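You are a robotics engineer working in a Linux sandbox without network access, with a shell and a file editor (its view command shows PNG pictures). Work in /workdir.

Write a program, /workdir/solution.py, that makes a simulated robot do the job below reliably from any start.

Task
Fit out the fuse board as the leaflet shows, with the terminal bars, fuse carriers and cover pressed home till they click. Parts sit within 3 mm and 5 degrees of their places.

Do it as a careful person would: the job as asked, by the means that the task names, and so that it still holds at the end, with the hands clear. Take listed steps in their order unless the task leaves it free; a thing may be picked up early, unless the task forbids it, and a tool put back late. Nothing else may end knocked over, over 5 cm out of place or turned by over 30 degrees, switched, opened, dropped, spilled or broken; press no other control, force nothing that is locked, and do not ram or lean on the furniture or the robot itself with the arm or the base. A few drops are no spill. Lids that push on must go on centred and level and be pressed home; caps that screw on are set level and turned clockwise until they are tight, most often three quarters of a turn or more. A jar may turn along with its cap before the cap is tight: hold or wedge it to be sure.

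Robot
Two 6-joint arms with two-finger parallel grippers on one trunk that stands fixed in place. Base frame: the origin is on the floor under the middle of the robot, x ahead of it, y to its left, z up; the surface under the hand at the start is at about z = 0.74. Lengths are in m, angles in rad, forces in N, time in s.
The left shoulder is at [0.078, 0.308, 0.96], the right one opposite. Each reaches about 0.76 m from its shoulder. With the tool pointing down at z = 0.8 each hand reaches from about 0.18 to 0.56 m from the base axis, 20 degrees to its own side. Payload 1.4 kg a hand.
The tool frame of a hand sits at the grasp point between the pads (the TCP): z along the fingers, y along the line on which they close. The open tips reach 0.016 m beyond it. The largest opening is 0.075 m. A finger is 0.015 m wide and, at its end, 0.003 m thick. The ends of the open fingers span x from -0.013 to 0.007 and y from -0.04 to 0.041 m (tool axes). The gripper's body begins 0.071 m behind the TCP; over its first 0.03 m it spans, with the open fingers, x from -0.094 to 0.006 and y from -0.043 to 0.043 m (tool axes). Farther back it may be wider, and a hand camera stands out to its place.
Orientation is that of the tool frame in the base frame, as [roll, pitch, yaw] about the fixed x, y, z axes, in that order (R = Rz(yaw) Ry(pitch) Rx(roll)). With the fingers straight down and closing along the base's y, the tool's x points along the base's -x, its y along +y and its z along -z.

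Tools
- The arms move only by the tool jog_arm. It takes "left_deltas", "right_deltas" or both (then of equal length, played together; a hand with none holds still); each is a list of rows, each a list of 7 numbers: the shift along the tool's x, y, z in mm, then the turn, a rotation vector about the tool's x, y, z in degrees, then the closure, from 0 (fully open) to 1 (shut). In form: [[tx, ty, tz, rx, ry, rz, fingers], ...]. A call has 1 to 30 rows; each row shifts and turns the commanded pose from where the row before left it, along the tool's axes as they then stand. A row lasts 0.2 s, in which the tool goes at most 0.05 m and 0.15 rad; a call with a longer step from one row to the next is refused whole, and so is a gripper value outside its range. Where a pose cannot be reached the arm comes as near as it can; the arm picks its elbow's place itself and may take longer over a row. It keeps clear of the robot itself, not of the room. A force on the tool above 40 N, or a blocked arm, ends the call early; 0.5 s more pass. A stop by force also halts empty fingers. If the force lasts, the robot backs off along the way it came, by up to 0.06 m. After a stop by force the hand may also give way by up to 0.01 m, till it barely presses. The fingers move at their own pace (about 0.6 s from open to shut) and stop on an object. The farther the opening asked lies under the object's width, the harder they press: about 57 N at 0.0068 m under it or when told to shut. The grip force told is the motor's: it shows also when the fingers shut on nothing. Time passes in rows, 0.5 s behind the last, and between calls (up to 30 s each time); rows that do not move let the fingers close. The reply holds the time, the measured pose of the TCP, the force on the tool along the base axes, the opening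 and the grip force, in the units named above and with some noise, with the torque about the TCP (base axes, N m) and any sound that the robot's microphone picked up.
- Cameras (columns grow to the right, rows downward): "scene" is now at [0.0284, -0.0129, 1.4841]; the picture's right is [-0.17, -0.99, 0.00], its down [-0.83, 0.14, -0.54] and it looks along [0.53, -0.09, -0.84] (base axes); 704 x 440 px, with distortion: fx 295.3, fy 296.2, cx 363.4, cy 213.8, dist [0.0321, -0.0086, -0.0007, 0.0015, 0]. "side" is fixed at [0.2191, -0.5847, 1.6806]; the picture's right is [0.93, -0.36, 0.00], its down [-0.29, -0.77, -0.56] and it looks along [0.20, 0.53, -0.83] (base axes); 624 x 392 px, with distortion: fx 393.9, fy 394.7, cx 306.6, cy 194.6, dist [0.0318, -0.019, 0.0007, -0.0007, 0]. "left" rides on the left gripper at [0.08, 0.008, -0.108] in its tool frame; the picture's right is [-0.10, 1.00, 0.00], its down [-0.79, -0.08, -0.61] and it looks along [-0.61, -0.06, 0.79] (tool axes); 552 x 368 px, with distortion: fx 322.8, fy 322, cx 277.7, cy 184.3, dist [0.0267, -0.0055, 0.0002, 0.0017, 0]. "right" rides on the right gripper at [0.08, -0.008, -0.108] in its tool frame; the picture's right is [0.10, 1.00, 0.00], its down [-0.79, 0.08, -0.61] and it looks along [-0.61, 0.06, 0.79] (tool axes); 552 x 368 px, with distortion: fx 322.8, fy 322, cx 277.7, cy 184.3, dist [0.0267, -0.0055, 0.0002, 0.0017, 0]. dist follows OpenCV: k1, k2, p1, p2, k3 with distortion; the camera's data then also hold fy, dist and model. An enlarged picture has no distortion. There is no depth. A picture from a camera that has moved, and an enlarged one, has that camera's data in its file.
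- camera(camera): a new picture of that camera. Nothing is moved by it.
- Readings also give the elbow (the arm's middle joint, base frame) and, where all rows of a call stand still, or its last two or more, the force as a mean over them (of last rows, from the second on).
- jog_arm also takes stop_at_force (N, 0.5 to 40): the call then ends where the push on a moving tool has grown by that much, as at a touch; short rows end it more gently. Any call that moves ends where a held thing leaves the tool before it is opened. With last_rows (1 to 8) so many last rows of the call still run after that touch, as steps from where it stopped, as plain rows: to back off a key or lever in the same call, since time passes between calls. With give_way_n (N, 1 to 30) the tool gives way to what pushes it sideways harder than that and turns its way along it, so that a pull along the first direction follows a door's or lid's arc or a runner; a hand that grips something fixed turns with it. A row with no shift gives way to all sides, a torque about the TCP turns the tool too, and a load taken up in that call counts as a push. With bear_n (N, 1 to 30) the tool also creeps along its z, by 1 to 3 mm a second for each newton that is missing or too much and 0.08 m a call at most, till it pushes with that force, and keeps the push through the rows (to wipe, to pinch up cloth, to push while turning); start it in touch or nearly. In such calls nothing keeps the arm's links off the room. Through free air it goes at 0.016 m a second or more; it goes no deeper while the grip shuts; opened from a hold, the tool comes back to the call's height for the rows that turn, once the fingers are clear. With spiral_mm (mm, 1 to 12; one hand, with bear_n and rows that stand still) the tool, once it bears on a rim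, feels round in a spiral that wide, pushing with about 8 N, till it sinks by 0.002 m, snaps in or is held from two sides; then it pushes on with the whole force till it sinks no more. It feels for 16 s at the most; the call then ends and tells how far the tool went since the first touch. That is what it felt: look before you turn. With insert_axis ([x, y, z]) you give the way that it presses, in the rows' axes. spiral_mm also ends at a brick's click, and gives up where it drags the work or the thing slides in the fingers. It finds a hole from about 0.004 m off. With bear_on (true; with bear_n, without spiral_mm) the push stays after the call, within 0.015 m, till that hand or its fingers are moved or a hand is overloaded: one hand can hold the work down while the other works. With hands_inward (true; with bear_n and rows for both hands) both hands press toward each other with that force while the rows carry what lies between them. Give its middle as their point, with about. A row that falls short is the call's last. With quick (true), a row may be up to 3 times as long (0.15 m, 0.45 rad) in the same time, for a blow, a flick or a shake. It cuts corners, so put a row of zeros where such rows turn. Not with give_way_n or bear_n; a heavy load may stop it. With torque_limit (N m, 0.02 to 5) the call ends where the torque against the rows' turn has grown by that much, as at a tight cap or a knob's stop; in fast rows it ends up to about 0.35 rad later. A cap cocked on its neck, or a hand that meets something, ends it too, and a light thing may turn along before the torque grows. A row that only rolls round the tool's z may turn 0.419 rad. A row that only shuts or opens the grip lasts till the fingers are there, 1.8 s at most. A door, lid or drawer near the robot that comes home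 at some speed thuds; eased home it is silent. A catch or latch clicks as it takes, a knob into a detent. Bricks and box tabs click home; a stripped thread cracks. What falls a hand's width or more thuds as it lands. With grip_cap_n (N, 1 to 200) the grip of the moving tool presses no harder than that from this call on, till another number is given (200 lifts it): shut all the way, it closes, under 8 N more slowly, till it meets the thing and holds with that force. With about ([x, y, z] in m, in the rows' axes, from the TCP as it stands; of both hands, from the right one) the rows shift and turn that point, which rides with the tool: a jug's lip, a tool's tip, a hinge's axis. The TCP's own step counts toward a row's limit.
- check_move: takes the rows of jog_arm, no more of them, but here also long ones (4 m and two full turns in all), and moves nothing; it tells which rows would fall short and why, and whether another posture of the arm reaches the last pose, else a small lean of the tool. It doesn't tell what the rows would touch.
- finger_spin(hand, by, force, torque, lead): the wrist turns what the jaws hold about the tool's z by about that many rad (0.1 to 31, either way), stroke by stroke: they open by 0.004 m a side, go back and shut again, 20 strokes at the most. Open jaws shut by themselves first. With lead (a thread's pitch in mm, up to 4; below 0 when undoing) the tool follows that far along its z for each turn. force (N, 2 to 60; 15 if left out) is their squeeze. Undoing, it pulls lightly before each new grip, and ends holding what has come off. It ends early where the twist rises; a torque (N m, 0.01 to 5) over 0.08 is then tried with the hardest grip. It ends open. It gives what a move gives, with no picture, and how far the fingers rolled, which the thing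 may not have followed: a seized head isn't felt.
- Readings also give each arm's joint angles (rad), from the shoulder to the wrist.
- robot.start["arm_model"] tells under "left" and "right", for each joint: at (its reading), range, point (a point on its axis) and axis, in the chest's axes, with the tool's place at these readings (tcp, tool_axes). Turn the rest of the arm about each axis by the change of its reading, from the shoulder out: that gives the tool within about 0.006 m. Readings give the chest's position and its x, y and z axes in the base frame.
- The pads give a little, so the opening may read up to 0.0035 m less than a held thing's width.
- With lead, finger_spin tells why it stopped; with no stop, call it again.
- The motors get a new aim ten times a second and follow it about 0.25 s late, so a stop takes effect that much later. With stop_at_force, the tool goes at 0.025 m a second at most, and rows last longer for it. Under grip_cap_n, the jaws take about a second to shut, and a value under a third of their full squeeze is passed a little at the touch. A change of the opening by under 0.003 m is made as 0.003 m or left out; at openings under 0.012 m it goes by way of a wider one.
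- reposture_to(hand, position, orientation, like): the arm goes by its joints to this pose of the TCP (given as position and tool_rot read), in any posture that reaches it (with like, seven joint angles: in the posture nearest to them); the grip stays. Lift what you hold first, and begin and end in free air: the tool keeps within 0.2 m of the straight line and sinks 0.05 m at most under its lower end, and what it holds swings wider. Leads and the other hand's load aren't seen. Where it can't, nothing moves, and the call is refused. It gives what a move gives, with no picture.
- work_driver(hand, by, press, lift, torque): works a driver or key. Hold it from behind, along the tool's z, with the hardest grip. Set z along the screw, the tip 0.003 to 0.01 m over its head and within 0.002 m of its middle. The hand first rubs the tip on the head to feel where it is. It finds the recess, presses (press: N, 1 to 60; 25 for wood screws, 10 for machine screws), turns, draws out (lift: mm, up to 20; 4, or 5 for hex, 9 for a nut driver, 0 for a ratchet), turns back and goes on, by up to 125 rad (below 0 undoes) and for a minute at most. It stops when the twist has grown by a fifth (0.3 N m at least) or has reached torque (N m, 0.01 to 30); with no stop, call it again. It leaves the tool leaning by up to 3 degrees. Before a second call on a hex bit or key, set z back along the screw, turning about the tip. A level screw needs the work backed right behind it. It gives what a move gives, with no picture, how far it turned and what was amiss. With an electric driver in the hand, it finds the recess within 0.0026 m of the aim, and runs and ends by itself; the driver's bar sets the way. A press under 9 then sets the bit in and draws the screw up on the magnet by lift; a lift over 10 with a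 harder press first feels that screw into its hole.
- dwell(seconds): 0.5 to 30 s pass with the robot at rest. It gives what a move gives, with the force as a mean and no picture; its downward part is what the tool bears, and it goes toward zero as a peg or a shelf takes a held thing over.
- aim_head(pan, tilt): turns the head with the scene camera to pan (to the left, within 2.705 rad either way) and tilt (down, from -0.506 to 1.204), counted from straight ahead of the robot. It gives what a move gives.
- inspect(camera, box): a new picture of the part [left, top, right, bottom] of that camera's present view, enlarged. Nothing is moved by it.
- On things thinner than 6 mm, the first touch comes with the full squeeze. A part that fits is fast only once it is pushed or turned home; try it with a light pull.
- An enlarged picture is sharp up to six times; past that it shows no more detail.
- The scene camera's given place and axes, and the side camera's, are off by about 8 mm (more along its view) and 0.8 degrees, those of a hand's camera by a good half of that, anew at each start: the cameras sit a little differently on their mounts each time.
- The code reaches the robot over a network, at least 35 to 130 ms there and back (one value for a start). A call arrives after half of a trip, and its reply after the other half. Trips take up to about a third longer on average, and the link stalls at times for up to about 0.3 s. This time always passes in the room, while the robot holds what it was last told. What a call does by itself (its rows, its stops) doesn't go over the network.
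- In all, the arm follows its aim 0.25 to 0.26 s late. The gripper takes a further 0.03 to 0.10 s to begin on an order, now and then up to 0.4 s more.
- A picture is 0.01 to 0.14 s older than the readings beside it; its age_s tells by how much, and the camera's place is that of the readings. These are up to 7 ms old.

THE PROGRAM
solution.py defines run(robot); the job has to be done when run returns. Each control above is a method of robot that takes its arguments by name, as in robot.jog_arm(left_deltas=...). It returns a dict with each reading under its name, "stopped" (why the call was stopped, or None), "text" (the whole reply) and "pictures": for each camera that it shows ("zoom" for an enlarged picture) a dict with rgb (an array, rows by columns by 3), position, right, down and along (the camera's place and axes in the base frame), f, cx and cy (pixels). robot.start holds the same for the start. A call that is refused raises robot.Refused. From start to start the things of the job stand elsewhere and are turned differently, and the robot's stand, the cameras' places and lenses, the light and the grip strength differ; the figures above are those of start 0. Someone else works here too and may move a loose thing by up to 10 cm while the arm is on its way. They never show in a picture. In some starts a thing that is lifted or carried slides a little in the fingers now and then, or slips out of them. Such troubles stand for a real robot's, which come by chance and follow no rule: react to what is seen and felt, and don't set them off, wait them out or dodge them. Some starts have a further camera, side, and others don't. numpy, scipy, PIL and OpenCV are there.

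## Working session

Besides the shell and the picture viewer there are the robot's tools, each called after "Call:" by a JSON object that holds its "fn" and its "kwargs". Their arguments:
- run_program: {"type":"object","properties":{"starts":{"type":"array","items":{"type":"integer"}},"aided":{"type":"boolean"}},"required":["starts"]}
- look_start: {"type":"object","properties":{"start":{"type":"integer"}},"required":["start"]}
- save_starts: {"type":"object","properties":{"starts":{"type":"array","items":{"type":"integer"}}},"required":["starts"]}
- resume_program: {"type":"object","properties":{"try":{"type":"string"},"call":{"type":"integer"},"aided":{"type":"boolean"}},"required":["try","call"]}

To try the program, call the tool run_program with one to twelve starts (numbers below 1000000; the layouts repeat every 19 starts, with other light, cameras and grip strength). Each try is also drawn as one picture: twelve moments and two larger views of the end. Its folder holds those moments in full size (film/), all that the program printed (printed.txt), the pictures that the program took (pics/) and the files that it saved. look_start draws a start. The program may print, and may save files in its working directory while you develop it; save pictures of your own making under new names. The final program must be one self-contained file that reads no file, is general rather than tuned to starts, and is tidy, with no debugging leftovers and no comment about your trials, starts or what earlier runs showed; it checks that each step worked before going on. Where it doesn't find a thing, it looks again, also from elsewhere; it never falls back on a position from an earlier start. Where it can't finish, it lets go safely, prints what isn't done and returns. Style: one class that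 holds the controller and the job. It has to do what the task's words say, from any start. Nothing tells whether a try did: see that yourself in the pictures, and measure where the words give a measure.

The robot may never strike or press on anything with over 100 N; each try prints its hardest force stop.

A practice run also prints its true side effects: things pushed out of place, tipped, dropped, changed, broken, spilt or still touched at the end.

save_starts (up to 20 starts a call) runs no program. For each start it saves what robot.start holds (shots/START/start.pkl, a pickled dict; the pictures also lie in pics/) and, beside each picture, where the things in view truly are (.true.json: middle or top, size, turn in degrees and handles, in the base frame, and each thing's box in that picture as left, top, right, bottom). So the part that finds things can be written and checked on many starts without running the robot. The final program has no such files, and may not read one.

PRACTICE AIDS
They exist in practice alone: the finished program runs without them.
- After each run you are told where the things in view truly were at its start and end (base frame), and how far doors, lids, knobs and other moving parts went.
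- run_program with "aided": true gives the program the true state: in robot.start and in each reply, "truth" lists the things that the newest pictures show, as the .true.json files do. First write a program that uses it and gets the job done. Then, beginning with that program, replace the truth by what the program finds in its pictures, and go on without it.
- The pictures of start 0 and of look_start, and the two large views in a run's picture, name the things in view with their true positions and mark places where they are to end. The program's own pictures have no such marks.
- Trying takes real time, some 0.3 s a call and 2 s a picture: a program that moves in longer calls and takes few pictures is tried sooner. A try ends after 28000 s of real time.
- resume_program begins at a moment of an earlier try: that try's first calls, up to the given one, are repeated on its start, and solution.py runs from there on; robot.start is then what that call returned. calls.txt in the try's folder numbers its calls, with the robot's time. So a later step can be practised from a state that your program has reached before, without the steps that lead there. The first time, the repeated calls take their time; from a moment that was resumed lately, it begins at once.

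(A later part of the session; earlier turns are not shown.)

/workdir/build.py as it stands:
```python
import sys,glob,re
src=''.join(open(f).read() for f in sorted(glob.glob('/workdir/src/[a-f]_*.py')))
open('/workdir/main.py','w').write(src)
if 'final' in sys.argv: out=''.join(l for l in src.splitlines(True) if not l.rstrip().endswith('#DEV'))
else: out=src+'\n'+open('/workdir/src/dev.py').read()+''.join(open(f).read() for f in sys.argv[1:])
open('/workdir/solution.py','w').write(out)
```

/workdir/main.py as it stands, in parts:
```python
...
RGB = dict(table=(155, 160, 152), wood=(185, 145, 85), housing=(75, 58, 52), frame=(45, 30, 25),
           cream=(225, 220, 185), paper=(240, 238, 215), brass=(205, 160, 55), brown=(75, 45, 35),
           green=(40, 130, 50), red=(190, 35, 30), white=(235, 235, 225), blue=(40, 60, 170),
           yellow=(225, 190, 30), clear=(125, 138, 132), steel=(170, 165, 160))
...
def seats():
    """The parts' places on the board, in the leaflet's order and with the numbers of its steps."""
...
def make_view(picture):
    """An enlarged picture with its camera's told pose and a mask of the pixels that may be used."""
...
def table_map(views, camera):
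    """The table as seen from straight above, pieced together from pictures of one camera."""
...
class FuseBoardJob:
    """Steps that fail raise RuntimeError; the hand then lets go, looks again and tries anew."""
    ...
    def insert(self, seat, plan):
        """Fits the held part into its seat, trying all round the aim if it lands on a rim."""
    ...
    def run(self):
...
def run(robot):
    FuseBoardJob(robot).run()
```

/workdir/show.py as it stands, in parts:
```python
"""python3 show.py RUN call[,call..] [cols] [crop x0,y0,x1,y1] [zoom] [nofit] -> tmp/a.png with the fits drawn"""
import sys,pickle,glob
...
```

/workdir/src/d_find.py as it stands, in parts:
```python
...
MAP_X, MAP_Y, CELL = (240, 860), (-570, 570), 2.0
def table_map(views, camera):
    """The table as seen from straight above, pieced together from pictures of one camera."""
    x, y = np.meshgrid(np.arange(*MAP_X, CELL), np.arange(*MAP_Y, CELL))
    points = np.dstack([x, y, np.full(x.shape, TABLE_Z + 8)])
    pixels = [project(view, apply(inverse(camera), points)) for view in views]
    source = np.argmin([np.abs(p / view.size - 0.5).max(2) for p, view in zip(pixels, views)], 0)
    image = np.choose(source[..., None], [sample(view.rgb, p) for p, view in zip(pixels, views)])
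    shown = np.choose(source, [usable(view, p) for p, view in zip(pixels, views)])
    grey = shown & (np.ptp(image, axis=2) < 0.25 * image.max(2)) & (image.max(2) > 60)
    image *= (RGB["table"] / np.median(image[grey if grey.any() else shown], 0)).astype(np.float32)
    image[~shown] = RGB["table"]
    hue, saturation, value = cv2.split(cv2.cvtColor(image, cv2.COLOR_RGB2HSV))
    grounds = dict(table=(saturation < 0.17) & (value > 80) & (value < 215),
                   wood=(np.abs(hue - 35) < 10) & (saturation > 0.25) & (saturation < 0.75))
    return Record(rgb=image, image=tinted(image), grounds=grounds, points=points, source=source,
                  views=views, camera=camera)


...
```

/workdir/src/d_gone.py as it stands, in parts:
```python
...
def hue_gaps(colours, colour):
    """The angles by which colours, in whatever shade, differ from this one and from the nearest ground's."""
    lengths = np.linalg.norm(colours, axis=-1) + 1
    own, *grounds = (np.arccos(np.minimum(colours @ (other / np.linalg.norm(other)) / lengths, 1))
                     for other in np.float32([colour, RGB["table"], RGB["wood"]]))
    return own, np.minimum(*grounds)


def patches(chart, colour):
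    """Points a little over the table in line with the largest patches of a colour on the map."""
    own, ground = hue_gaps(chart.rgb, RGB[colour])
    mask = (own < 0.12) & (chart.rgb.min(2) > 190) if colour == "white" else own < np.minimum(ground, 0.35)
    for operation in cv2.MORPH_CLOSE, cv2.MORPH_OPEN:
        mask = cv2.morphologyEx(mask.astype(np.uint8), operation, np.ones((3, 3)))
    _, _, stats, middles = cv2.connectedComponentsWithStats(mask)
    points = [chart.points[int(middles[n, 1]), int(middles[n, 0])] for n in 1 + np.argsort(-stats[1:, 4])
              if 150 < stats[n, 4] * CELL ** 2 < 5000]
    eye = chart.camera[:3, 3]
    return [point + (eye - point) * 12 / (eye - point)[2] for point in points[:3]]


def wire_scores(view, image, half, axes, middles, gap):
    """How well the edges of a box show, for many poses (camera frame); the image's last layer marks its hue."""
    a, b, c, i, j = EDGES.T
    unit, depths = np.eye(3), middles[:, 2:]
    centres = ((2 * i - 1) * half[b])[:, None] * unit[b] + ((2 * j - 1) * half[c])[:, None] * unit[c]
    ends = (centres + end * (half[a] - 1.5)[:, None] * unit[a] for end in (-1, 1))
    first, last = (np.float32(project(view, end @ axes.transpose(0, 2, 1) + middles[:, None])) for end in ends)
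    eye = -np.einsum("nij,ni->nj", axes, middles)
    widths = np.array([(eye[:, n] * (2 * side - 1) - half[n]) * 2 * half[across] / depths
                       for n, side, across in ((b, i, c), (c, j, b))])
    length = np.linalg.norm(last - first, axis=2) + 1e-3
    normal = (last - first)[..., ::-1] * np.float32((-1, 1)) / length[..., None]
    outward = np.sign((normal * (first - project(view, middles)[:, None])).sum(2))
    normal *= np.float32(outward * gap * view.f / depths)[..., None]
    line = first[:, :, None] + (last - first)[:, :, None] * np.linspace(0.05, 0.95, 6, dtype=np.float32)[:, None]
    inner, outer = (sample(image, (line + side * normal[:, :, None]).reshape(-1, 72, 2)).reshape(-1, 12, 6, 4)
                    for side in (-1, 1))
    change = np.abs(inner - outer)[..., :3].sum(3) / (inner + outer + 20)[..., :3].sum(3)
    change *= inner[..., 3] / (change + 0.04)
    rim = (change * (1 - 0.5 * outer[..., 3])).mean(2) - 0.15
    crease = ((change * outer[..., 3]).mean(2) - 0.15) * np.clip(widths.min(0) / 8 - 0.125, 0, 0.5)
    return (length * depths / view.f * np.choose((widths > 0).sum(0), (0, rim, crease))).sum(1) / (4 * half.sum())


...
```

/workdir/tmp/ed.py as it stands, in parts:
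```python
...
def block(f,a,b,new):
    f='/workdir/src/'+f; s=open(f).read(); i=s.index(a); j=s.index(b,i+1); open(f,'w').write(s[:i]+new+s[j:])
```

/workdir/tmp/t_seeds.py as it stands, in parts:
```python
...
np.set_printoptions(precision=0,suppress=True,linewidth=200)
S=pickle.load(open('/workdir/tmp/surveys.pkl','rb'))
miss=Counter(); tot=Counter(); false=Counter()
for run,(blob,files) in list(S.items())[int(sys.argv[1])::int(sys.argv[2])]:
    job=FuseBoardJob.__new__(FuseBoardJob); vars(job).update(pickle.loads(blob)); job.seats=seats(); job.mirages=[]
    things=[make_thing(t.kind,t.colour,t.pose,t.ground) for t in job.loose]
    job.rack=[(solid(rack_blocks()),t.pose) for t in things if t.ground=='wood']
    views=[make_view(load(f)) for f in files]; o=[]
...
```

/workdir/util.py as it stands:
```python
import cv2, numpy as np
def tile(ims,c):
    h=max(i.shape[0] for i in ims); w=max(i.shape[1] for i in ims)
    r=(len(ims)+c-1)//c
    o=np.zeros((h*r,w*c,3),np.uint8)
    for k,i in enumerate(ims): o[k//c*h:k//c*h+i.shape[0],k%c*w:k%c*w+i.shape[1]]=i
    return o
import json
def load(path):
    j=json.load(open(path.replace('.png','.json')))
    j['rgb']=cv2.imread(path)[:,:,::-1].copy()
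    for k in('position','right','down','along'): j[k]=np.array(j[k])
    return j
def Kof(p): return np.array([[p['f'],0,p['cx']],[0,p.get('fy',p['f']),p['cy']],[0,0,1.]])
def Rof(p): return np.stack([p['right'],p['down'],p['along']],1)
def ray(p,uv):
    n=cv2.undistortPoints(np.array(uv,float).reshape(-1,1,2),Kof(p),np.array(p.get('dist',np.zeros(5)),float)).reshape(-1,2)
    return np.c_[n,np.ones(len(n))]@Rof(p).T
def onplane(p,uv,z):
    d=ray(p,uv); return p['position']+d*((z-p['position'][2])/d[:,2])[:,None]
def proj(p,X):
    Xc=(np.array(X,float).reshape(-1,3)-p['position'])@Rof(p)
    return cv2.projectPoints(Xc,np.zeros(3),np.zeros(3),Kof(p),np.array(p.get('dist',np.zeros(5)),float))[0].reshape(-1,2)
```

```bash
cd /workdir; python3 - <<'E'
import re
s=open('tmp/t_seeds.py').read()
s=s.replace("job.mirages=[]\n","job.mirages=[]\n    if not hasattr(job,'leaflet'): job.leaflet=pickle.loads(pickle.load(open('/workdir/tmp/lay2.pkl','rb'))[int(run.split('start')[1])%19])['leaflet']\n",1)
open('tmp/t_seeds.py','w').write(s)
E
export OMP_NUM_THREADS=1; (python3 tmp/t_seeds.py 0 2 > tmp/p1.txt 2>&1 & python3 tmp/t_seeds.py 1 2 > tmp/p2.txt 2>&1; wait); cut -c1-260 tmp/p1.txt tmp/p2.txt
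```

```text
027_start40 FALSE brass [array([ 475., -258.])]
027_start42 FALSE brass [array([ 565., -419.])]; FALSE red [array([ 561., -427.])]; miss red carrier [ 478. -260.] 26; miss red carrier [ 453. -254.] 204
027_start44 miss brass bar [ 706. -378.] 216
028_start48 miss yellow shield [574. 288.] 36
028_start50 miss white shield [374. 422.] 720
028_start54 miss brass bar [ 722. -251.] 28
028_start56 FALSE brass [array([ 542., -384.])]; FALSE red [array([ 542., -394.])]
031_start80 miss white shield [683. 360.] 999; miss white carrier [ 465. -305.] 999; miss yellow shield [490. 301.] 25; miss white shield [402. 341.] 999; miss white carrier [ 545. -308.] 999
042_start98 miss brass bar [ 589. -429.] 212
false {'brass': 3, 'red': 2}
miss {('shield', 'white'): '3/44', ('shield', 'yellow'): '2/22', ('bar', 'brass'): '3/44', ('carrier', 'white'): '2/44', ('carrier', 'red'): '2/43'}
027_start41 miss brass bar [ 609. -401.] 212
027_start45 miss brass bar [ 686. -211.] 999
028_start49 miss brass bar [ 645. -399.] 269; miss brass bar [ 551. -277.] 999; miss white shield [385. 390.] 705
028_start53 miss brass bar [ 674. -399.] 268
028_start55 miss brass bar [ 707. -358.] 999
029_start61 miss yellow shield [476. 297.] 26
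029_start73 FALSE white [array([294., 114.])]
033_start87 miss white shield [383. 399.] 999; miss white carrier [ 359. -294.] 999; miss brass bar [ 554. -267.] 136; miss white shield [514. 435.] 999; miss brass bar [ 649. -388.] 999; miss white carrier [ 436. -275.] 999
false {'white': 1}
miss {('shield', 'yellow'): '1/21', ('shield', 'white'): '3/42', ('bar', 'brass'): '8/42', ('carrier', 'white'): '2/42'}
```

```bash
cd /workdir; cat > tmp/t_look.py <<'E'
import sys; sys.path.insert(0,'/workdir')
import main; from main import *
from show import *
np.set_printoptions(precision=2,suppress=True,linewidth=200)
S=pickle.load(open('/workdir/tmp/surveys.pkl','rb')); ims=[]
for key in sys.argv[1:]:
    run=[r for r in S if r.endswith('start'+key)][0]; blob,files=S[run]
    job=FuseBoardJob.__new__(FuseBoardJob); vars(job).update(pickle.loads(blob)); job.seats=seats(); job.mirages=[]
    things=job.loose
    chart=table_map([make_view(load(f)) for f in files],job.head)
    ims.append(np.ascontiguousarray(np.clip(chart.rgb[...,::-1],0,255).astype(np.uint8).transpose(1,0,2)[::-1,::-1]))
    cv2.putText(ims[-1],key,(3,14),0,.5,(0,0,255))
cv2.imwrite('tmp/a.png',tile(ims,3))
E
python3 tmp/t_look.py 80 87 45 49 55 50 48 42 73
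```

```text
(no output)
```

View /workdir/tmp/a.png

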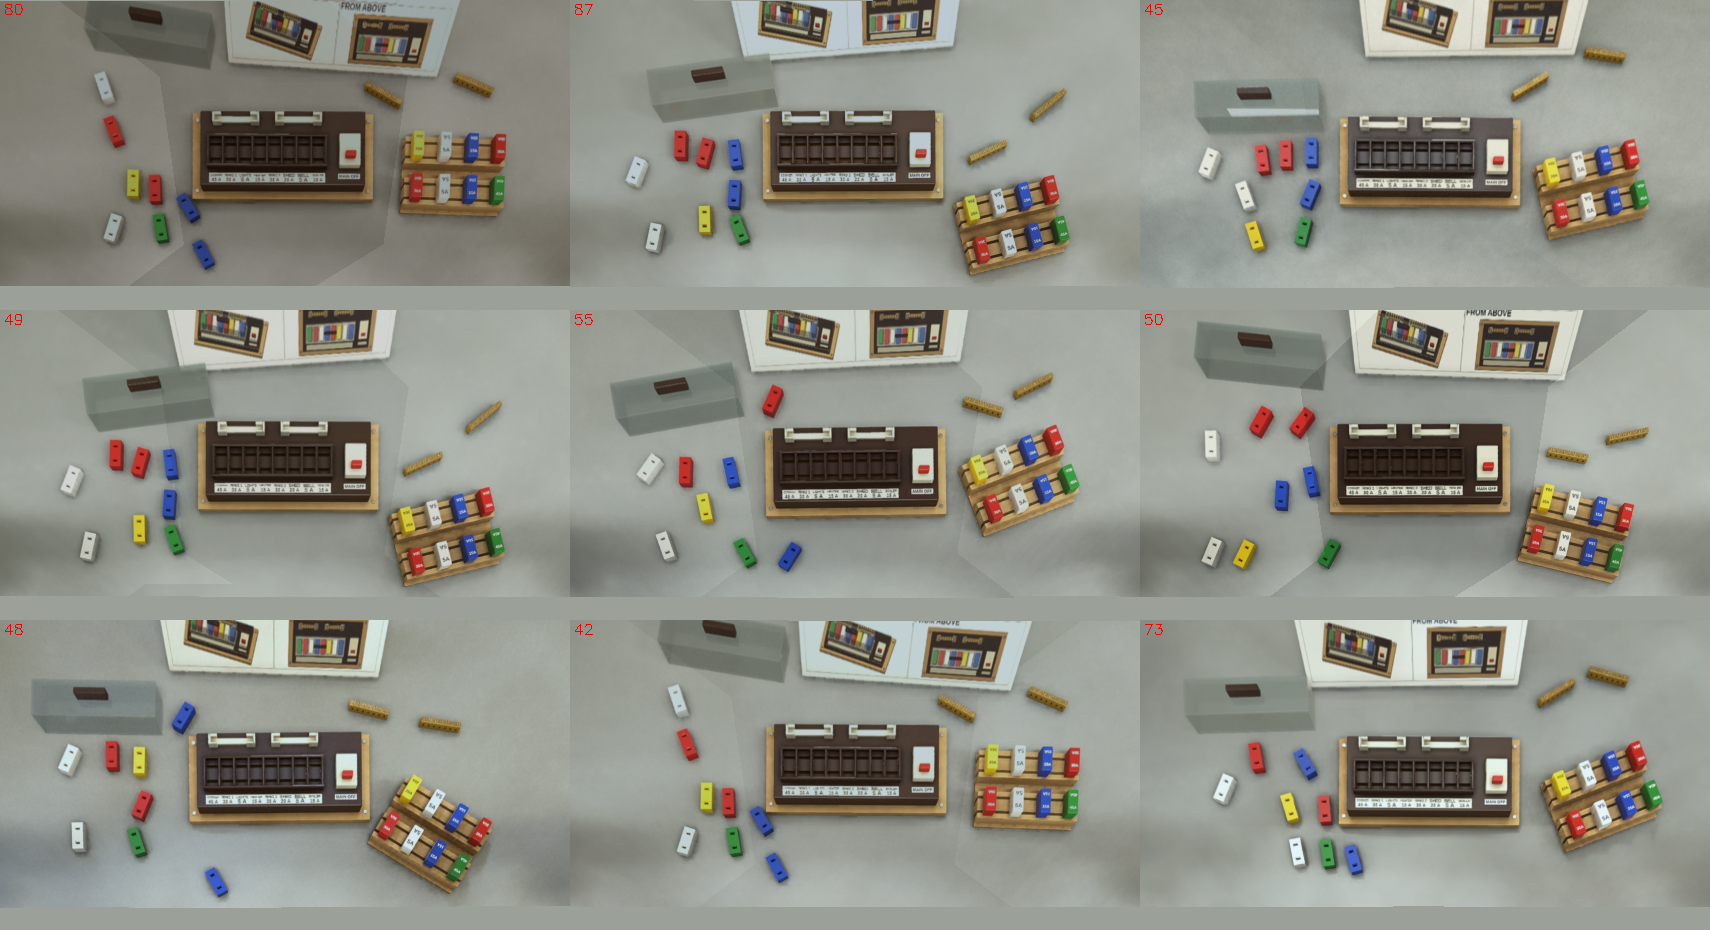

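```bash
cd /workdir/tmp; cat ed.py; cat > e1.py <<'E'
from ed import *
s=open('../src/d_gone.py').read()
a=s.index('def patches'); b=s.index('def wire_scores')
s=s[:a]+'''def patches(chart, colour):
    """Points a little over the table in line with the largest patches of a colour on the map."""
    own, ground = hue_gaps(chart.rgb, RGB[colour])
    masks, found = [own < np.minimum(ground, 0.35), own < 0.2], []
    if colour == "white":
        bare = np.float32(chart.grounds["table"] & chart.shown)
        level, share = (cv2.blur(layer, (41, 41)) for layer in (chart.rgb.min(2) * bare, bare))
        masks = [(own < 0.15) & (chart.rgb.min(2) * (share + 0.01) > 1.15 * (level + 1.6)) & chart.shown]
    for mask in masks:
        for operation in cv2.MORPH_CLOSE, cv2.MORPH_OPEN:
            mask = cv2.morphologyEx(mask.astype(np.uint8), operation, np.ones((3, 3)))
        _, _, stats, middles = cv2.connectedComponentsWithStats(mask)
        found += [(area, chart.points[int(row), int(column)])
                  for area, (column, row) in zip(stats[:, 4] * CELL ** 2, middles) if 120 < area < 4000]
    points, eye = [], chart.camera[:3, 3]
    for _, point in sorted(found, key=lambda pair: -pair[0]):
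        if all(np.linalg.norm(point - other) > 25 for other in points):
            points.append(point)
    return [point + (eye - point) * 12 / (eye - point)[2] for point in points[:4]]


'''+s[b:]
open('../src/d_gone.py','w').write(s)
s=open('../src/d_find.py').read()
s=s.replace('''grounds=grounds, points=points, source=source,
                  views=views''','''grounds=grounds, points=points, source=source,
                  shown=shown, views=views''')
open('../src/d_find.py','w').write(s)
E
python3 e1.py; cd ..; python3 build.py; export OMP_NUM_THREADS=1; (python3 tmp/t_seeds.py 0 2 > tmp/p1.txt 2>&1 & python3 tmp/t_seeds.py 1 2 > tmp/p2.txt 2>&1; wait); sed 's/array//g' tmp/p1.txt tmp/p2.txt | cut -c1-260
```

```text
def sub(f,a,b):
    f='/workdir/src/'+f; s=open(f).read(); assert s.count(a)==1,(f,a,s.count(a)); open(f,'w').write(s.replace(a,b))
def block(f,a,b,new):
    f='/workdir/src/'+f; s=open(f).read(); i=s.index(a); j=s.index(b,i+1); open(f,'w').write(s[:i]+new+s[j:])
027_start38 FALSE brass [([457.,  55.]), ([ 382., -352.]), ([ 398., -319.]), ([587., 169.])]
027_start40 FALSE brass [([ 567., -157.]), ([ 475., -258.])]; FALSE white [([ 624., -112.])]
027_start42 FALSE brass [([ 522., -336.]), ([471.,  45.]), ([ 445., -342.]), ([ 552., -295.])]; FALSE red [([ 561., -427.])]; miss white carrier [ 558. -316.] 677; miss red carrier [ 478. -260.] 26; miss red carrier [ 453. -254.] 204
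027_start44 FALSE brass [([449.,  35.]), ([ 423., -331.]), ([447., -95.]), ([579., 161.])]
027_start46 FALSE brass [([ 451., -309.]), ([ 477., -270.]), ([581., 161.]), ([ 479., -222.])]
028_start48 FALSE brass [([ 593., -159.])]
028_start50 FALSE brass [([451.,  85.]), ([ 345., -271.]), ([579., 177.]), ([479., 177.])]; miss brass bar [ 568. -286.] 108
028_start52 FALSE brass [([ 443., -136.]), ([571., 175.]), ([ 479., -297.]), ([469., 173.])]
028_start54 FALSE brass [([ 469., -425.]), ([581., 169.]), ([477., 169.]), ([ 447., -317.])]
028_start56 FALSE brass [([445.,  45.]), ([ 416., -305.]), ([ 437., -270.]), ([ 542., -384.])]; FALSE red [([ 542., -394.])]; miss brass bar [ 682. -173.] 167
029_start58 FALSE brass [([ 455., -317.]), ([ 380., -336.]), ([445.,  36.]), ([449., 112.])]
029_start64 FALSE brass [([ 404., -330.])]
029_start69 FALSE brass [([ 447., -144.]), ([571., 171.])]
029_start75 FALSE brass [([ 420., -309.]), ([ 441., -266.]), ([ 536., -212.])]
031_start77 FALSE brass [([ 386., -331.]), ([ 443., -150.]), ([577., 163.])]
031_start80 FALSE brass [([ 431., -325.]), ([581., 171.]), ([532., 171.]), ([ 459., -285.])]; miss white carrier [ 545. -308.] 661
031_start84 FALSE brass [([453.,  51.]), ([ 447., -293.])]
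033_start86 FALSE brass [([591., 159.]), ([489., 159.])]
033_start88 FALSE brass [([ 327., -291.]), ([ 433., -144.]), ([565., 167.]), ([ 457., -230.])]
033_start90 FALSE brass [([ 451., -169.]), ([585., 139.]), ([483., 139.])]
042_start96 FALSE brass [([ 398., -331.]), ([587., 159.])]
042_start98 FALSE brass [([457.,  73.]), ([ 361., -319.]), ([ 347., -277.]), ([591., 153.])]
false {'brass': 69, 'white': 1, 'red': 2}
miss {('bar', 'brass'): '2/44', ('carrier', 'white'): '2/44', ('carrier', 'red'): '2/43'}
027_start39 FALSE brass [([ 386., -328.]), ([ 406., -287.]), ([577., 169.])]
027_start41 FALSE brass [([591., 181.]), ([489., 179.])]
027_start43 FALSE brass [([469.,  53.]), ([ 388., -323.]), ([ 408., -242.])]; miss brass bar [ 609. -296.] 116
027_start45 FALSE brass [([ 402., -335.])]; FALSE white [([ 622., -146.])]
027_start47 FALSE brass [([ 463., -334.]), ([ 382., -327.]), ([447.,  75.]), ([445., -33.])]; FALSE white [([ 475., -218.])]
028_start49 FALSE brass [([457.,  45.]), ([ 319., -283.]), ([ 335., -352.]), ([587., 161.])]; miss brass bar [ 645. -399.] 269
028_start51 FALSE brass [([ 355., -319.])]
028_start53 FALSE brass [([ 353., -246.]), ([577., 165.]), ([477., 163.])]; FALSE white [([ 524., -226.])]
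028_start55 FALSE brass [([445.,  69.]), ([ 424., -295.]), ([445., -33.]), ([ 522., -274.])]
029_start57 FALSE brass [([ 383., -344.]), ([ 394., -305.])]
029_start61 FALSE brass [([ 417., -330.]), ([ 447., -289.]), ([471., 169.])]; FALSE white [([ 618., -130.])]
029_start66 FALSE brass [([ 400., -325.]), ([589., 163.]), ([ 435., -252.])]; FALSE white [([ 485., -222.])]; miss white carrier [ 507. -339.] 118
029_start73 FALSE brass [([447.,  27.])]
031_start76 FALSE brass [([ 414., -311.]), ([599., 175.]), ([491., 175.])]
031_start78 FALSE brass [([563., 163.]), ([ 437., -144.]), ([ 443., -218.]), ([ 461., -382.])]
031_start83 FALSE brass [([ 408., -321.]), ([ 575., -167.]), ([579., 171.]), ([ 422., -281.])]
033_start85 FALSE brass [([571., 165.]), ([ 445., -148.]), ([471., 165.]), ([ 423., -250.])]
033_start87 FALSE brass [([ 333., -317.]), ([ 347., -279.]), ([ 333., -230.])]; FALSE white [([ 284., -281.])]
033_start89 FALSE brass [([567., 189.]), ([512., 189.])]
042_start95 FALSE brass [([449.,  53.]), ([577., 177.]), ([ 388., -313.]), ([476., 175.])]
false {'brass': 58, 'white': 6}
miss {('bar', 'brass'): '2/42', ('carrier', 'white'): '1/42'}
```

```bash
cd /workdir/tmp; cat > e1.py <<'E'
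from ed import *
block('d_gone.py','def patches','def wire_scores','''def patches(chart, colour):
    """Points a little over the table in line with the largest patches of a colour on the map."""
    own, ground = hue_gaps(chart.rgb, RGB[colour])
    bare, brightness = chart.grounds["table"] & chart.shown, chart.rgb.min(2)
    masks, found = [own < np.minimum(ground, 0.35), ~bare], []
    if colour == "white":
        total, share = (cv2.blur(np.float32(layer), (41, 41)) for layer in (brightness * bare, bare))
        masks = [(own < 0.15) & (brightness * (share + 0.01) > 1.15 * (total + 1.6)) & chart.shown]
    for mask in masks:
        for operation in cv2.MORPH_CLOSE, cv2.MORPH_OPEN:
            mask = cv2.morphologyEx(np.uint8(mask), operation, np.ones((3, 3)))
        count, labels = cv2.connectedComponents(mask)
        found += [cells for cells in (labels == n for n in range(1, count))
                  if 120 < cells.sum() * CELL ** 2 < 4000 and np.median(own[cells]) < 0.25]
    points, eye = [], chart.camera[:3, 3]
    for point in (chart.points[cells].mean(0) for cells in sorted(found, key=np.sum, reverse=True)):
        if all(np.linalg.norm(point - other) > 25 for other in points):
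            points.append(point)
    return [point + (eye - point) * 12 / (eye - point)[2] for point in points[:3]]


''')
E
python3 e1.py; cd ..; python3 build.py; export OMP_NUM_THREADS=1; (python3 tmp/t_seeds.py 0 2 > tmp/p1.txt 2>&1 & python3 tmp/t_seeds.py 1 2 > tmp/p2.txt 2>&1; wait); sed 's/array//g' tmp/p1.txt tmp/p2.txt | cut -c1-260
```

```text
027_start40 FALSE brass [([ 476., -257.])]; FALSE white [([ 626., -110.])]; miss red shield [491. 297.] 510; miss red shield [552. 343.] 741
027_start42 FALSE red [([ 562., -427.])]; miss white carrier [ 558. -316.] 678; miss red carrier [ 478. -260.] 27; miss red carrier [ 453. -254.] 204
028_start56 FALSE red [([ 543., -392.])]
031_start80 miss white carrier [ 545. -308.] 663
033_start90 miss red shield [494. 186.] 639
false {'brass': 1, 'white': 1, 'red': 2}
miss {('shield', 'red'): '3/44', ('carrier', 'white'): '2/44', ('carrier', 'red'): '2/43'}
027_start45 FALSE white [([ 623., -145.])]; miss red shield [548. 276.] 34; miss red shield [539. 323.] 725
027_start47 FALSE white [([ 475., -218.])]
028_start53 FALSE white [([ 526., -226.])]
029_start61 FALSE white [([ 619., -128.])]
029_start66 FALSE white [([ 485., -221.])]; miss white carrier [ 507. -339.] 119
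029_start73 miss red shield [478. 198.] 496
033_start87 FALSE white [([ 284., -281.])]
false {'white': 6}
miss {('shield', 'red'): '3/42', ('carrier', 'white'): '1/42'}
```

```bash
cd /workdir; sed -i 's/np.median(own\[cells\]) < 0.25\]/np.median(own[cells]) < 0.35]/' src/d_gone.py; python3 build.py; export OMP_NUM_THREADS=1; (python3 tmp/t_seeds.py 0 2 > tmp/p1.txt 2>&1 & python3 tmp/t_seeds.py 1 2 > tmp/p2.txt 2>&1; wait); sed 's/array//g' tmp/p1.txt tmp/p2.txt | cut -c1-260; cat tmp/t_ex.py
```

```text
027_start40 FALSE brass [([ 476., -257.])]; FALSE white [([ 626., -110.])]
027_start42 FALSE brass [([ 565., -418.])]; FALSE red [([ 562., -427.])]; miss white carrier [ 558. -316.] 678; miss red carrier [ 478. -260.] 27; miss red carrier [ 453. -254.] 204
028_start56 FALSE brass [([ 543., -382.])]; FALSE red [([ 543., -392.])]
031_start80 miss white carrier [ 545. -308.] 663
false {'brass': 3, 'white': 1, 'red': 2}
miss {('carrier', 'white'): '2/44', ('carrier', 'red'): '2/43'}
027_start45 FALSE white [([ 623., -145.])]
027_start47 FALSE white [([ 475., -218.])]
028_start53 FALSE white [([ 526., -226.])]
029_start61 FALSE white [([ 619., -128.])]
029_start66 FALSE white [([ 485., -221.])]; miss white carrier [ 507. -339.] 119
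033_start87 FALSE white [([ 284., -281.])]
false {'white': 6}
miss {('carrier', 'white'): '1/42'}
import sys,time; sys.path.insert(0,'/workdir'); sys.path.insert(0,'/workdir/tmp')
import main; main.note=lambda *a: NOTES.append(a); NOTES=[]
from exam import get, shots
from shots import *
S=shots(); which=sys.argv[1]; bad=[]; sc=[]; t0=time.time()
for n in (map(int,sys.argv[2:]) if len(sys.argv)>2 else range(len(S))):
    o=S[n]
    if which not in o: continue
    v,cam,c=get(o,which,None); t=main.examine(v,cam,o['kind'],o['colour'],c,[])
    tilt=np.degrees(np.arccos(np.clip(t.pose[2,2],-1,1))); ok=abs(tilt-o['truth']['tilt'])<8
    m=sorted((float(x.split()[1]) for x in NOTES[-1][6:]),reverse=True); sc.append(t.score)
    if not ok or m[0]-m[1]<.4 or len(sys.argv)>2: print(n,o['kind'][0],o['colour'],o['truth']['tilt'],f'{t.score:.2f}',t.flat,*NOTES[-1][6:],'' if ok else 'XXX')
print(np.percentile(sc,[0,10,50,100]).round(2),time.time()-t0)
```

```bash
cd /workdir; python3 build.py
```

```text
(no output)
```

Call:
{"fn": "run_program", "kwargs": {"starts": [99,100,101,102,103,104,105,106]}}

```text
start 99: the program ran to its end; ended at 1588 s after 789 calls; force stops 0; side effects: none; picture: runs/044_start99/film.png
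truly, at the start (base frame, m): green fuse shield middle [0.397, 0.244, 0.747], turned -80.0 degrees; red fuse shield middle [0.591, 0.338, 0.747], turned -69.0 degrees; white fuse shield middle [0.396, 0.338, 0.747], turned -107.0 degrees; blue fuse shield middle [0.345, 0.158, 0.747], turned -62.0 degrees; red fuse shield middle [0.475, 0.255, 0.747], turned -88.0 degrees; yellow fuse shield middle [0.485, 0.298, 0.747], turned -91.0 degrees; white fuse shield middle [0.678, 0.357, 0.747], turned -72.0 degrees; blue fuse shield middle [0.439, 0.189, 0.747], turned -57.0 degrees; green fuse carrier middle [0.459, -0.413, 0.767], turned -92.0 degrees; red fuse carrier middle [0.464, -0.257, 0.767], turned -92.0 degrees; white fuse carrier middle [0.542, -0.312, 0.767], turned -92.0 degrees; blue fuse carrier middle [0.46, -0.361, 0.767], turned -92.0 degrees; red fuse carrier middle [0.538, -0.416, 0.767], turned -92.0 degrees; yellow fuse carrier middle [0.544, -0.26, 0.767], turned -92.0 degrees; white fuse carrier middle [0.462, -0.309, 0.767], turned -92.0 degrees; blue fuse carrier middle [0.54, -0.364, 0.767], turned -92.0 degrees
truly, at the end (base frame, m): green fuse shield middle [0.528, 0.128, 0.788], turned -90.0 degrees; red fuse shield middle [0.528, 0.016, 0.788], turned -90.0 degrees; white fuse shield middle [0.528, 0.072, 0.788], turned -90.0 degrees; blue fuse shield middle [0.528, 0.044, 0.788], turned -90.0 degrees; red fuse shield middle [0.528, 0.1, 0.789], turned -90.0 degrees; yellow fuse shield middle [0.528, -0.012, 0.788], turned -90.0 degrees; white fuse shield middle [0.528, -0.04, 0.788], turned -90.0 degrees; blue fuse shield middle [0.528, -0.068, 0.788], turned -90.0 degrees; green fuse carrier middle [0.528, 0.129, 0.797], turned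 -90.0 degrees; red fuse carrier middle [0.528, 0.102, 0.797], turned -90.0 degrees; white fuse carrier middle [0.528, -0.039, 0.796], turned -90.0 degrees; blue fuse carrier middle [0.528, 0.045, 0.796], turned -91.0 degrees; red fuse carrier middle [0.528, 0.017, 0.796], turned -90.0 degrees; yellow fuse carrier middle [0.528, -0.011, 0.796], turned -90.0 degrees; white fuse carrier middle [0.528, 0.073, 0.796], turned -90.0 degrees; blue fuse carrier middle [0.528, -0.067, 0.796], turned -90.0 degrees
red carrier of way 2: the red carrier of way 2 does not click
red carrier of way 2: the red carrier of way 2 does not click
red carrier of way 2: the red carrier of way 2 does not click
cover: the brown cover cannot be got at
cover: the brown cover cannot be got at
cover: the brown cover cannot be got at
cover: the brown cover cannot be got at
cover: the brown cover cannot be got at
cover: the brown cover cannot be got at
cover: the brown cover cannot be got at
Stopping: the cover could not be fitted.
Not done: cover.

start 100: the program ran to its end; ended at 1414 s after 685 calls; force stops 0; side effects: none; picture: runs/044_start100/film.png
truly, at the start (base frame, m): green fuse shield middle [0.36, 0.224, 0.747], turned -67.0 degrees; red fuse shield middle [0.466, 0.296, 0.747], turned -81.0 degrees; white fuse shield middle [0.478, 0.437, 0.747], turned -97.0 degrees; blue fuse shield middle [0.446, 0.242, 0.747], turned -82.0 degrees; red fuse shield middle [0.562, 0.322, 0.747], turned -85.0 degrees; yellow fuse shield middle [0.485, 0.383, 0.747], turned -82.0 degrees; white fuse shield middle [0.575, 0.416, 0.747], turned -89.0 degrees; blue fuse shield middle [0.537, 0.221, 0.747], turned -77.0 degrees; green fuse carrier middle [0.399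, -0.423, 0.767], turned -88.0 degrees; red fuse carrier middle [0.392, -0.267, 0.767], turned -88.0 degrees; white fuse carrier middle [0.474, -0.316, 0.767], turned -88.0 degrees; blue fuse carrier middle [0.397, -0.371, 0.767], turned -88.0 degrees; red fuse carrier middle [0.479, -0.42, 0.767], turned -88.0 degrees; yellow fuse carrier middle [0.472, -0.264, 0.767], turned -88.0 degrees; white fuse carrier middle [0.394, -0.319, 0.767], turned -88.0 degrees; blue fuse carrier middle [0.477, -0.368, 0.767], turned -88.0 degrees
truly, at the end (base frame, m): green fuse shield middle [0.528, 0.128, 0.788], turned -90.0 degrees; red fuse shield middle [0.528, 0.016, 0.788], turned -90.0 degrees; white fuse shield middle [0.528, -0.04, 0.788], turned -90.0 degrees; blue fuse shield middle [0.528, 0.044, 0.788], turned -90.0 degrees; red fuse shield middle [0.528, 0.1, 0.788], turned -90.0 degrees; yellow fuse shield middle [0.528, -0.012, 0.788], turned -90.0 degrees; white fuse shield middle [0.528, 0.072, 0.788], turned -90.0 degrees; blue fuse shield middle [0.528, -0.068, 0.788], turned -90.0 degrees; green fuse carrier middle [0.528, 0.129, 0.796], turned -90.0 degrees; red fuse carrier middle [0.528, 0.101, 0.796], turned -90.0 degrees; white fuse carrier middle [0.528, -0.039, 0.796], turned -90.0 degrees; blue fuse carrier middle [0.528, 0.045, 0.796], turned -90.0 degrees; red fuse carrier middle [0.528, 0.017, 0.796], turned -90.0 degrees; yellow fuse carrier middle [0.528, -0.011, 0.796], turned -90.0 degrees; white fuse carrier middle [0.528, 0.073, 0.796], turned -90.0 degrees; blue fuse carrier middle [0.528, -0.067, 0.796], turned -90.0 degrees
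The fuse board is fitted out.

start 101: the program ran to its end; ended at 1473 s after 720 calls; force stops 0; side effects: none; picture: runs/044_start101/film.png
truly, at the start (base frame, m): green fuse shield middle [0.388, 0.202, 0.747], turned -64.0 degrees; red fuse shield middle [0.604, 0.342, 0.747], turned -94.0 degrees; white fuse shield middle [0.474, 0.411, 0.747], turned -91.0 degrees; blue fuse shield middle [0.483, 0.258, 0.747], turned -69.0 degrees; red fuse shield middle [0.561, 0.282, 0.747], turned -96.0 degrees; yellow fuse shield middle [0.372, 0.31, 0.747], turned -76.0 degrees; white fuse shield middle [0.556, 0.42, 0.747], turned -106.0 degrees; blue fuse shield middle [0.588, 0.229, 0.747], turned -77.0 degrees; green fuse carrier middle [0.526, -0.442, 0.767], turned -60.0 degrees; red fuse carrier middle [0.448, -0.307, 0.767], turned -60.0 degrees; white fuse carrier middle [0.543, -0.312, 0.767], turned -60.0 degrees; blue fuse carrier middle [0.5, -0.397, 0.767], turned -60.0 degrees; red fuse carrier middle [0.595, -0.402, 0.767], turned -60.0 degrees; yellow fuse carrier middle [0.517, -0.267, 0.767], turned -60.0 degrees; white fuse carrier middle [0.474, -0.352, 0.767], turned -60.0 degrees; blue fuse carrier middle [0.569, -0.357, 0.767], turned -60.0 degrees
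truly, at the end (base frame, m): green fuse shield middle [0.528, 0.128, 0.788], turned -90.0 degrees; red fuse shield middle [0.528, 0.016, 0.788], turned -90.0 degrees; white fuse shield middle [0.528, -0.04, 0.788], turned -90.0 degrees; blue fuse shield middle [0.528, -0.068, 0.788], turned -90.0 degrees; red fuse shield middle [0.528, 0.1, 0.788], turned -90.0 degrees; yellow fuse shield middle [0.528, -0.012, 0.788], turned -90.0 degrees; white fuse shield middle [0.528, 0.072, 0.788], turned -90.0 degrees; blue fuse shield middle [0.528, 0.044, 0.788], turned -90.0 degrees; green fuse carrier middle [0.528, 0.129, 0.797], turned -90.0 degrees; red fuse carrier middle [0.528, 0.101, 0.796], turned -90.0 degrees; white fuse carrier middle [0.528, 0.073, 0.797], turned -91.0 degrees; blue fuse carrier middle [0.528, -0.067, 0.796], turned -91.0 degrees; red fuse carrier middle [0.528, 0.017, 0.796], turned -91.0 degrees; yellow fuse carrier middle [0.528, -0.011, 0.797], turned -90.0 degrees; white fuse carrier middle [0.528, -0.039, 0.796], turned -90.0 degrees; blue fuse carrier middle [0.528, 0.045, 0.797], turned -90.0 degrees
The fuse board is fitted out.

start 102: the program ran to its end; ended at 1445 s after 717 calls; force stops 0; side effects: none; picture: runs/044_start102/film.png
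truly, at the start (base frame, m): green fuse shield middle [0.4, 0.253, 0.747], turned -104.0 degrees; red fuse shield middle [0.544, 0.335, 0.747], turned -82.0 degrees; white fuse shield middle [0.536, 0.441, 0.747], turned -111.0 degrees; blue fuse shield middle [0.475, 0.239, 0.747], turned -112.0 degrees; red fuse shield middle [0.553, 0.288, 0.747], turned -90.0 degrees; yellow fuse shield middle [0.391, 0.349, 0.747], turned -72.0 degrees; white fuse shield middle [0.471, 0.369, 0.747], turned -70.0 degrees; blue fuse shield middle [0.559, 0.237, 0.747], turned -90.0 degrees; green fuse carrier middle [0.462, -0.404, 0.767], turned -76.0 degrees; red fuse carrier middle [0.426, -0.252, 0.767], turned -76.0 degrees; white fuse carrier middle [0.516, -0.284, 0.767], turned -76.0 degrees; blue fuse carrier middle [0.45, -0.353, 0.767], turned -76.0 degrees; red fuse carrier middle [0.54, -0.385, 0.767], turned -76.0 degrees; yellow fuse carrier middle [0.503, -0.233, 0.767], turned -76.0 degrees; white fuse carrier middle [0.438, -0.303, 0.767], turned -76.0 degrees; blue fuse carrier middle [0.528, -0.334, 0.767], turned -76.0 degrees
truly, at the end (base frame, m): green fuse shield middle [0.528, 0.128, 0.788], turned -90.0 degrees; red fuse shield middle [0.528, 0.1, 0.788], turned -90.0 degrees; white fuse shield middle [0.528, 0.072, 0.788], turned -90.0 degrees; blue fuse shield middle [0.528, 0.044, 0.788], turned -90.0 degrees; red fuse shield middle [0.528, 0.016, 0.788], turned -90.0 degrees; yellow fuse shield middle [0.528, -0.012, 0.788], turned -90.0 degrees; white fuse shield middle [0.528, -0.04, 0.788], turned -90.0 degrees; blue fuse shield middle [0.528, -0.068, 0.788], turned -90.0 degrees; green fuse carrier middle [0.528, 0.129, 0.796], turned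 -90.0 degrees; red fuse carrier middle [0.528, 0.101, 0.796], turned -90.0 degrees; white fuse carrier middle [0.528, 0.073, 0.796], turned -90.0 degrees; blue fuse carrier middle [0.528, 0.045, 0.796], turned -90.0 degrees; red fuse carrier middle [0.528, 0.017, 0.797], turned -90.0 degrees; yellow fuse carrier middle [0.528, -0.011, 0.796], turned -90.0 degrees; white fuse carrier middle [0.528, -0.039, 0.796], turned -90.0 degrees; blue fuse carrier middle [0.528, -0.068, 0.796], turned -91.0 degrees
The fuse board is fitted out.

start 103: the program ran to its end; ended at 1450 s after 712 calls; force stops 0; side effects: none; picture: runs/044_start103/film.png
truly, at the start (base frame, m): green fuse shield middle [0.393, 0.3, 0.747], turned -81.0 degrees; red fuse shield middle [0.553, 0.339, 0.747], turned -87.0 degrees; white fuse shield middle [0.408, 0.395, 0.747], turned -75.0 degrees; blue fuse shield middle [0.403, 0.117, 0.747], turned -92.0 degrees; red fuse shield middle [0.479, 0.255, 0.747], turned -76.0 degrees; yellow fuse shield middle [0.48, 0.38, 0.747], turned -94.0 degrees; white fuse shield middle [0.541, 0.427, 0.747], turned -105.0 degrees; blue fuse shield middle [0.553, 0.235, 0.747], turned -103.0 degrees; green fuse carrier middle [0.488, -0.386, 0.767], turned -85.0 degrees; red fuse carrier middle [0.476, -0.231, 0.767], turned -85.0 degrees; white fuse carrier middle [0.56, -0.276, 0.767], turned -85.0 degrees; blue fuse carrier middle [0.484, -0.334, 0.767], turned -85.0 degrees; red fuse carrier middle [0.568, -0.38, 0.767], turned -85.0 degrees; yellow fuse carrier middle [0.555, -0.224, 0.767], turned -85.0 degrees; white fuse carrier middle [0.48, -0.282, 0.767], turned -85.0 degrees; blue fuse carrier middle [0.564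, -0.328, 0.767], turned -85.0 degrees
truly, at the end (base frame, m): green fuse shield middle [0.528, 0.128, 0.788], turned -90.0 degrees; red fuse shield middle [0.528, 0.1, 0.788], turned -90.0 degrees; white fuse shield middle [0.528, 0.072, 0.788], turned -90.0 degrees; blue fuse shield middle [0.528, -0.068, 0.788], turned -90.0 degrees; red fuse shield middle [0.528, 0.016, 0.788], turned -90.0 degrees; yellow fuse shield middle [0.528, -0.012, 0.788], turned -90.0 degrees; white fuse shield middle [0.528, -0.04, 0.788], turned -90.0 degrees; blue fuse shield middle [0.528, 0.044, 0.788], turned -90.0 degrees; green fuse carrier middle [0.528, 0.129, 0.796], turned -90.0 degrees; red fuse carrier middle [0.528, 0.101, 0.797], turned -90.0 degrees; white fuse carrier middle [0.557, -0.275, 0.767], turned -86.0 degrees; blue fuse carrier middle [0.482, -0.334, 0.767], turned -86.0 degrees; red fuse carrier middle [0.528, 0.017, 0.796], turned -90.0 degrees; yellow fuse carrier middle [0.528, -0.011, 0.796], turned -90.0 degrees; white fuse carrier middle [0.528, 0.073, 0.797], turned -90.0 degrees; blue fuse carrier middle [0.528, 0.045, 0.796], turned -91.0 degrees
white carrier of way 3: the right arm was stopped: stopped in row 8 (right hand): the held thing left the tool; the commanded pose is now the measured one
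white carrier of way 7: the white carrier is not where it was
white carrier of way 7: the white carrier is not where it was
white carrier of way 7: the white carrier is not where it was
white carrier of way 7: the white carrier is not where it was
white carrier of way 7: the white carrier is not where it was
white carrier of way 7: the white carrier is not where it was
white carrier of way 7: the white carrier is not where it was
Stopping: the white carrier of way 7 could not be fitted.
Not done: white carrier of way 7, blue carrier of way 8, cover.

start 104: the program ran to its end; ended at 22 s after 24 calls; force stops 0; side effects: none; picture: runs/044_start104/film.png
truly, at the start (base frame, m): green fuse shield middle [0.437, 0.285, 0.747], turned -84.0 degrees; red fuse shield middle [0.592, 0.341, 0.747], turned -78.0 degrees; white fuse shield middle [0.405, 0.413, 0.747], turned -85.0 degrees; blue fuse shield middle [0.407, 0.146, 0.747], turned -99.0 degrees; red fuse shield middle [0.469, 0.234, 0.747], turned -77.0 degrees; yellow fuse shield middle [0.463, 0.34, 0.747], turned -76.0 degrees; white fuse shield middle [0.519, 0.441, 0.747], turned -78.0 degrees; blue fuse shield middle [0.573, 0.229, 0.747], turned -104.0 degrees; green fuse carrier middle [0.398, -0.415, 0.767], turned -103.0 degrees; red fuse carrier middle [0.433, -0.263, 0.767], turned -103.0 degrees; white fuse carrier middle [0.499, -0.332, 0.767], turned -103.0 degrees; blue fuse carrier middle [0.41, -0.365, 0.767], turned -103.0 degrees; red fuse carrier middle [0.476, -0.433, 0.767], turned -103.0 degrees; yellow fuse carrier middle [0.511, -0.281, 0.767], turned -103.0 degrees; white fuse carrier middle [0.421, -0.314, 0.767], turned -103.0 degrees; blue fuse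 carrier middle [0.488, -0.382, 0.767], turned -103.0 degrees
truly, at the end (base frame, m): green fuse shield middle [0.437, 0.285, 0.747], turned -84.0 degrees; red fuse shield middle [0.592, 0.341, 0.747], turned -78.0 degrees; white fuse shield middle [0.405, 0.413, 0.747], turned -85.0 degrees; blue fuse shield middle [0.407, 0.146, 0.747], turned -99.0 degrees; red fuse shield middle [0.469, 0.234, 0.747], turned -77.0 degrees; yellow fuse shield middle [0.463, 0.34, 0.747], turned -76.0 degrees; white fuse shield middle [0.519, 0.441, 0.747], turned -78.0 degrees; blue fuse shield middle [0.573, 0.229, 0.747], turned -104.0 degrees; green fuse carrier middle [0.398, -0.415, 0.767], turned -103.0 degrees; red fuse carrier middle [0.433, -0.263, 0.767], turned -103.0 degrees; white fuse carrier middle [0.499, -0.332, 0.767], turned -103.0 degrees; blue fuse carrier middle [0.41, -0.365, 0.767], turned -103.0 degrees; red fuse carrier middle [0.476, -0.433, 0.767], turned -103.0 degrees; yellow fuse carrier middle [0.511, -0.281, 0.767], turned -103.0 degrees; white fuse carrier middle [0.421, -0.314, 0.767], turned -103.0 degrees; blue fuse carrier middle [0.488, -0.382, 0.767], turned -103.0 degrees
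Stopping: the board and its leaflet are not to be seen.
Not done: terminal bar 1, terminal bar 2, green shield of way 1, red shield of way 2, white shield of way 3, blue shield of way 4, red shield of way 5, yellow shield of way 6, white shield of way 7, blue shield of way 8, green carrier of way 1, red carrier of way 2, white carrier of way 3, blue carrier of way 4, red carrier of way 5, yellow carrier of way 6, white carrier of way 7, blue carrier of way 8, cover.

start 105: the program ran to its end; ended at 20 s after 24 calls; force stops 0; side effects: none; picture: runs/044_start105/film.png
truly, at the start (base frame, m): green fuse shield middle [0.416, 0.286, 0.747], turned -72.0 degrees; red fuse shield middle [0.589, 0.334, 0.747], turned -90.0 degrees; white fuse shield middle [0.428, 0.402, 0.747], turned -89.0 degrees; blue fuse shield middle [0.334, 0.128, 0.747], turned -61.0 degrees; red fuse shield middle [0.489, 0.275, 0.747], turned -113.0 degrees; yellow fuse shield middle [0.576, 0.278, 0.747], turned -92.0 degrees; white fuse shield middle [0.582, 0.419, 0.747], turned -114.0 degrees; blue fuse shield middle [0.664, 0.19, 0.747], turned -121.0 degrees; green fuse carrier middle [0.346, -0.343, 0.767], turned -122.0 degrees; red fuse carrier middle [0.428, -0.21, 0.767], turned -122.0 degrees; white fuse carrier middle [0.469, -0.297, 0.767], turned -122.0 degrees; blue fuse carrier middle [0.374, -0.299, 0.767], turned -122.0 degrees; red fuse carrier middle [0.414, -0.385, 0.767], turned -122.0 degrees; yellow fuse carrier middle [0.496, -0.252, 0.767], turned -122.0 degrees; white fuse carrier middle [0.401, -0.255, 0.767], turned -122.0 degrees; blue fuse carrier middle [0.442, -0.341, 0.767], turned -122.0 degrees
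truly, at the end (base frame, m): green fuse shield middle [0.416, 0.286, 0.747], turned -72.0 degrees; red fuse shield middle [0.589, 0.334, 0.747], turned -90.0 degrees; white fuse shield middle [0.428, 0.402, 0.747], turned -89.0 degrees; blue fuse shield middle [0.334, 0.128, 0.747], turned -61.0 degrees; red fuse shield middle [0.489, 0.275, 0.747], turned -113.0 degrees; yellow fuse shield middle [0.576, 0.278, 0.747], turned -92.0 degrees; white fuse shield middle [0.582, 0.419, 0.747], turned -114.0 degrees; blue fuse shield middle [0.664, 0.19, 0.747], turned -121.0 degrees; green fuse carrier middle [0.346, -0.343, 0.767], turned -122.0 degrees; red fuse carrier middle [0.428, -0.21, 0.767], turned -122.0 degrees; white fuse carrier middle [0.469, -0.297, 0.767], turned -122.0 degrees; blue fuse carrier middle [0.374, -0.299, 0.767], turned -122.0 degrees; red fuse carrier middle [0.414, -0.385, 0.767], turned -122.0 degrees; yellow fuse carrier middle [0.496, -0.252, 0.767], turned -122.0 degrees; white fuse carrier middle [0.401, -0.255, 0.767], turned -122.0 degrees; blue fuse carrier middle [0.442, -0.341, 0.767], turned -122.0 degrees
Stopping: the board and its leaflet are not to be seen.
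Not done: terminal bar 1, terminal bar 2, green shield of way 1, red shield of way 2, white shield of way 3, blue shield of way 4, red shield of way 5, yellow shield of way 6, white shield of way 7, blue shield of way 8, green carrier of way 1, red carrier of way 2, white carrier of way 3, blue carrier of way 4, red carrier of way 5, yellow carrier of way 6, white carrier of way 7, blue carrier of way 8, cover.

start 106: the program ran to its end; ended at 1575 s after 806 calls; force stops 0; side effects: none; picture: runs/044_start106/film.png
truly, at the start (base frame, m): green fuse shield middle [0.395, 0.228, 0.747], turned -70.0 degrees; red fuse shield middle [0.565, 0.344, 0.747], turned -92.0 degrees; white fuse shield middle [0.381, 0.398, 0.747], turned -102.0 degrees; blue fuse shield middle [0.466, 0.237, 0.747], turned -94.0 degrees; red fuse shield middle [0.549, 0.296, 0.747], turned -106.0 degrees; yellow fuse shield middle [0.415, 0.296, 0.747], turned -89.0 degrees; white fuse shield middle [0.512, 0.433, 0.747], turned -111.0 degrees; blue fuse shield middle [0.546, 0.235, 0.747], turned -83.0 degrees; green fuse carrier middle [0.377, -0.398, 0.767], turned -76.0 degrees; red fuse carrier middle [0.34, -0.247, 0.767], turned -76.0 degrees; white fuse carrier middle [0.43, -0.278, 0.767], turned -76.0 degrees; blue fuse carrier middle [0.365, -0.348, 0.767], turned -76.0 degrees; red fuse carrier middle [0.455, -0.379, 0.767], turned -76.0 degrees; yellow fuse carrier middle [0.418, -0.228, 0.767], turned -76.0 degrees; white fuse carrier middle [0.352, -0.297, 0.767], turned -76.0 degrees; blue fuse carrier middle [0.443, -0.329, 0.767], turned -76.0 degrees
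truly, at the end (base frame, m): green fuse shield middle [0.528, 0.128, 0.788], turned -90.0 degrees; red fuse shield middle [0.528, 0.016, 0.788], turned -90.0 degrees; white fuse shield middle [0.528, -0.04, 0.788], turned -90.0 degrees; blue fuse shield middle [0.528, -0.068, 0.788], turned -90.0 degrees; red fuse shield middle [0.528, 0.1, 0.788], turned -90.0 degrees; yellow fuse shield middle [0.528, -0.012, 0.788], turned -90.0 degrees; white fuse shield middle [0.528, 0.072, 0.788], turned -90.0 degrees; blue fuse shield middle [0.528, 0.044, 0.788], turned -90.0 degrees; green fuse carrier middle [0.528, 0.129, 0.796], turned -90.0 degrees; red fuse carrier middle [0.528, 0.017, 0.796], turned -90.0 degrees; white fuse carrier middle [0.528, 0.073, 0.796], turned -90.0 degrees; blue fuse carrier middle [0.528, -0.067, 0.796], turned -90.0 degrees; red fuse carrier middle [0.528, 0.101, 0.796], turned -90.0 degrees; yellow fuse carrier middle [0.528, -0.011, 0.796], turned -90.0 degrees; white fuse carrier middle [0.528, -0.039, 0.796], turned -90.0 degrees; blue fuse carrier middle [0.528, 0.045, 0.796], turned -90.0 degrees
The fuse board is fitted out.
```

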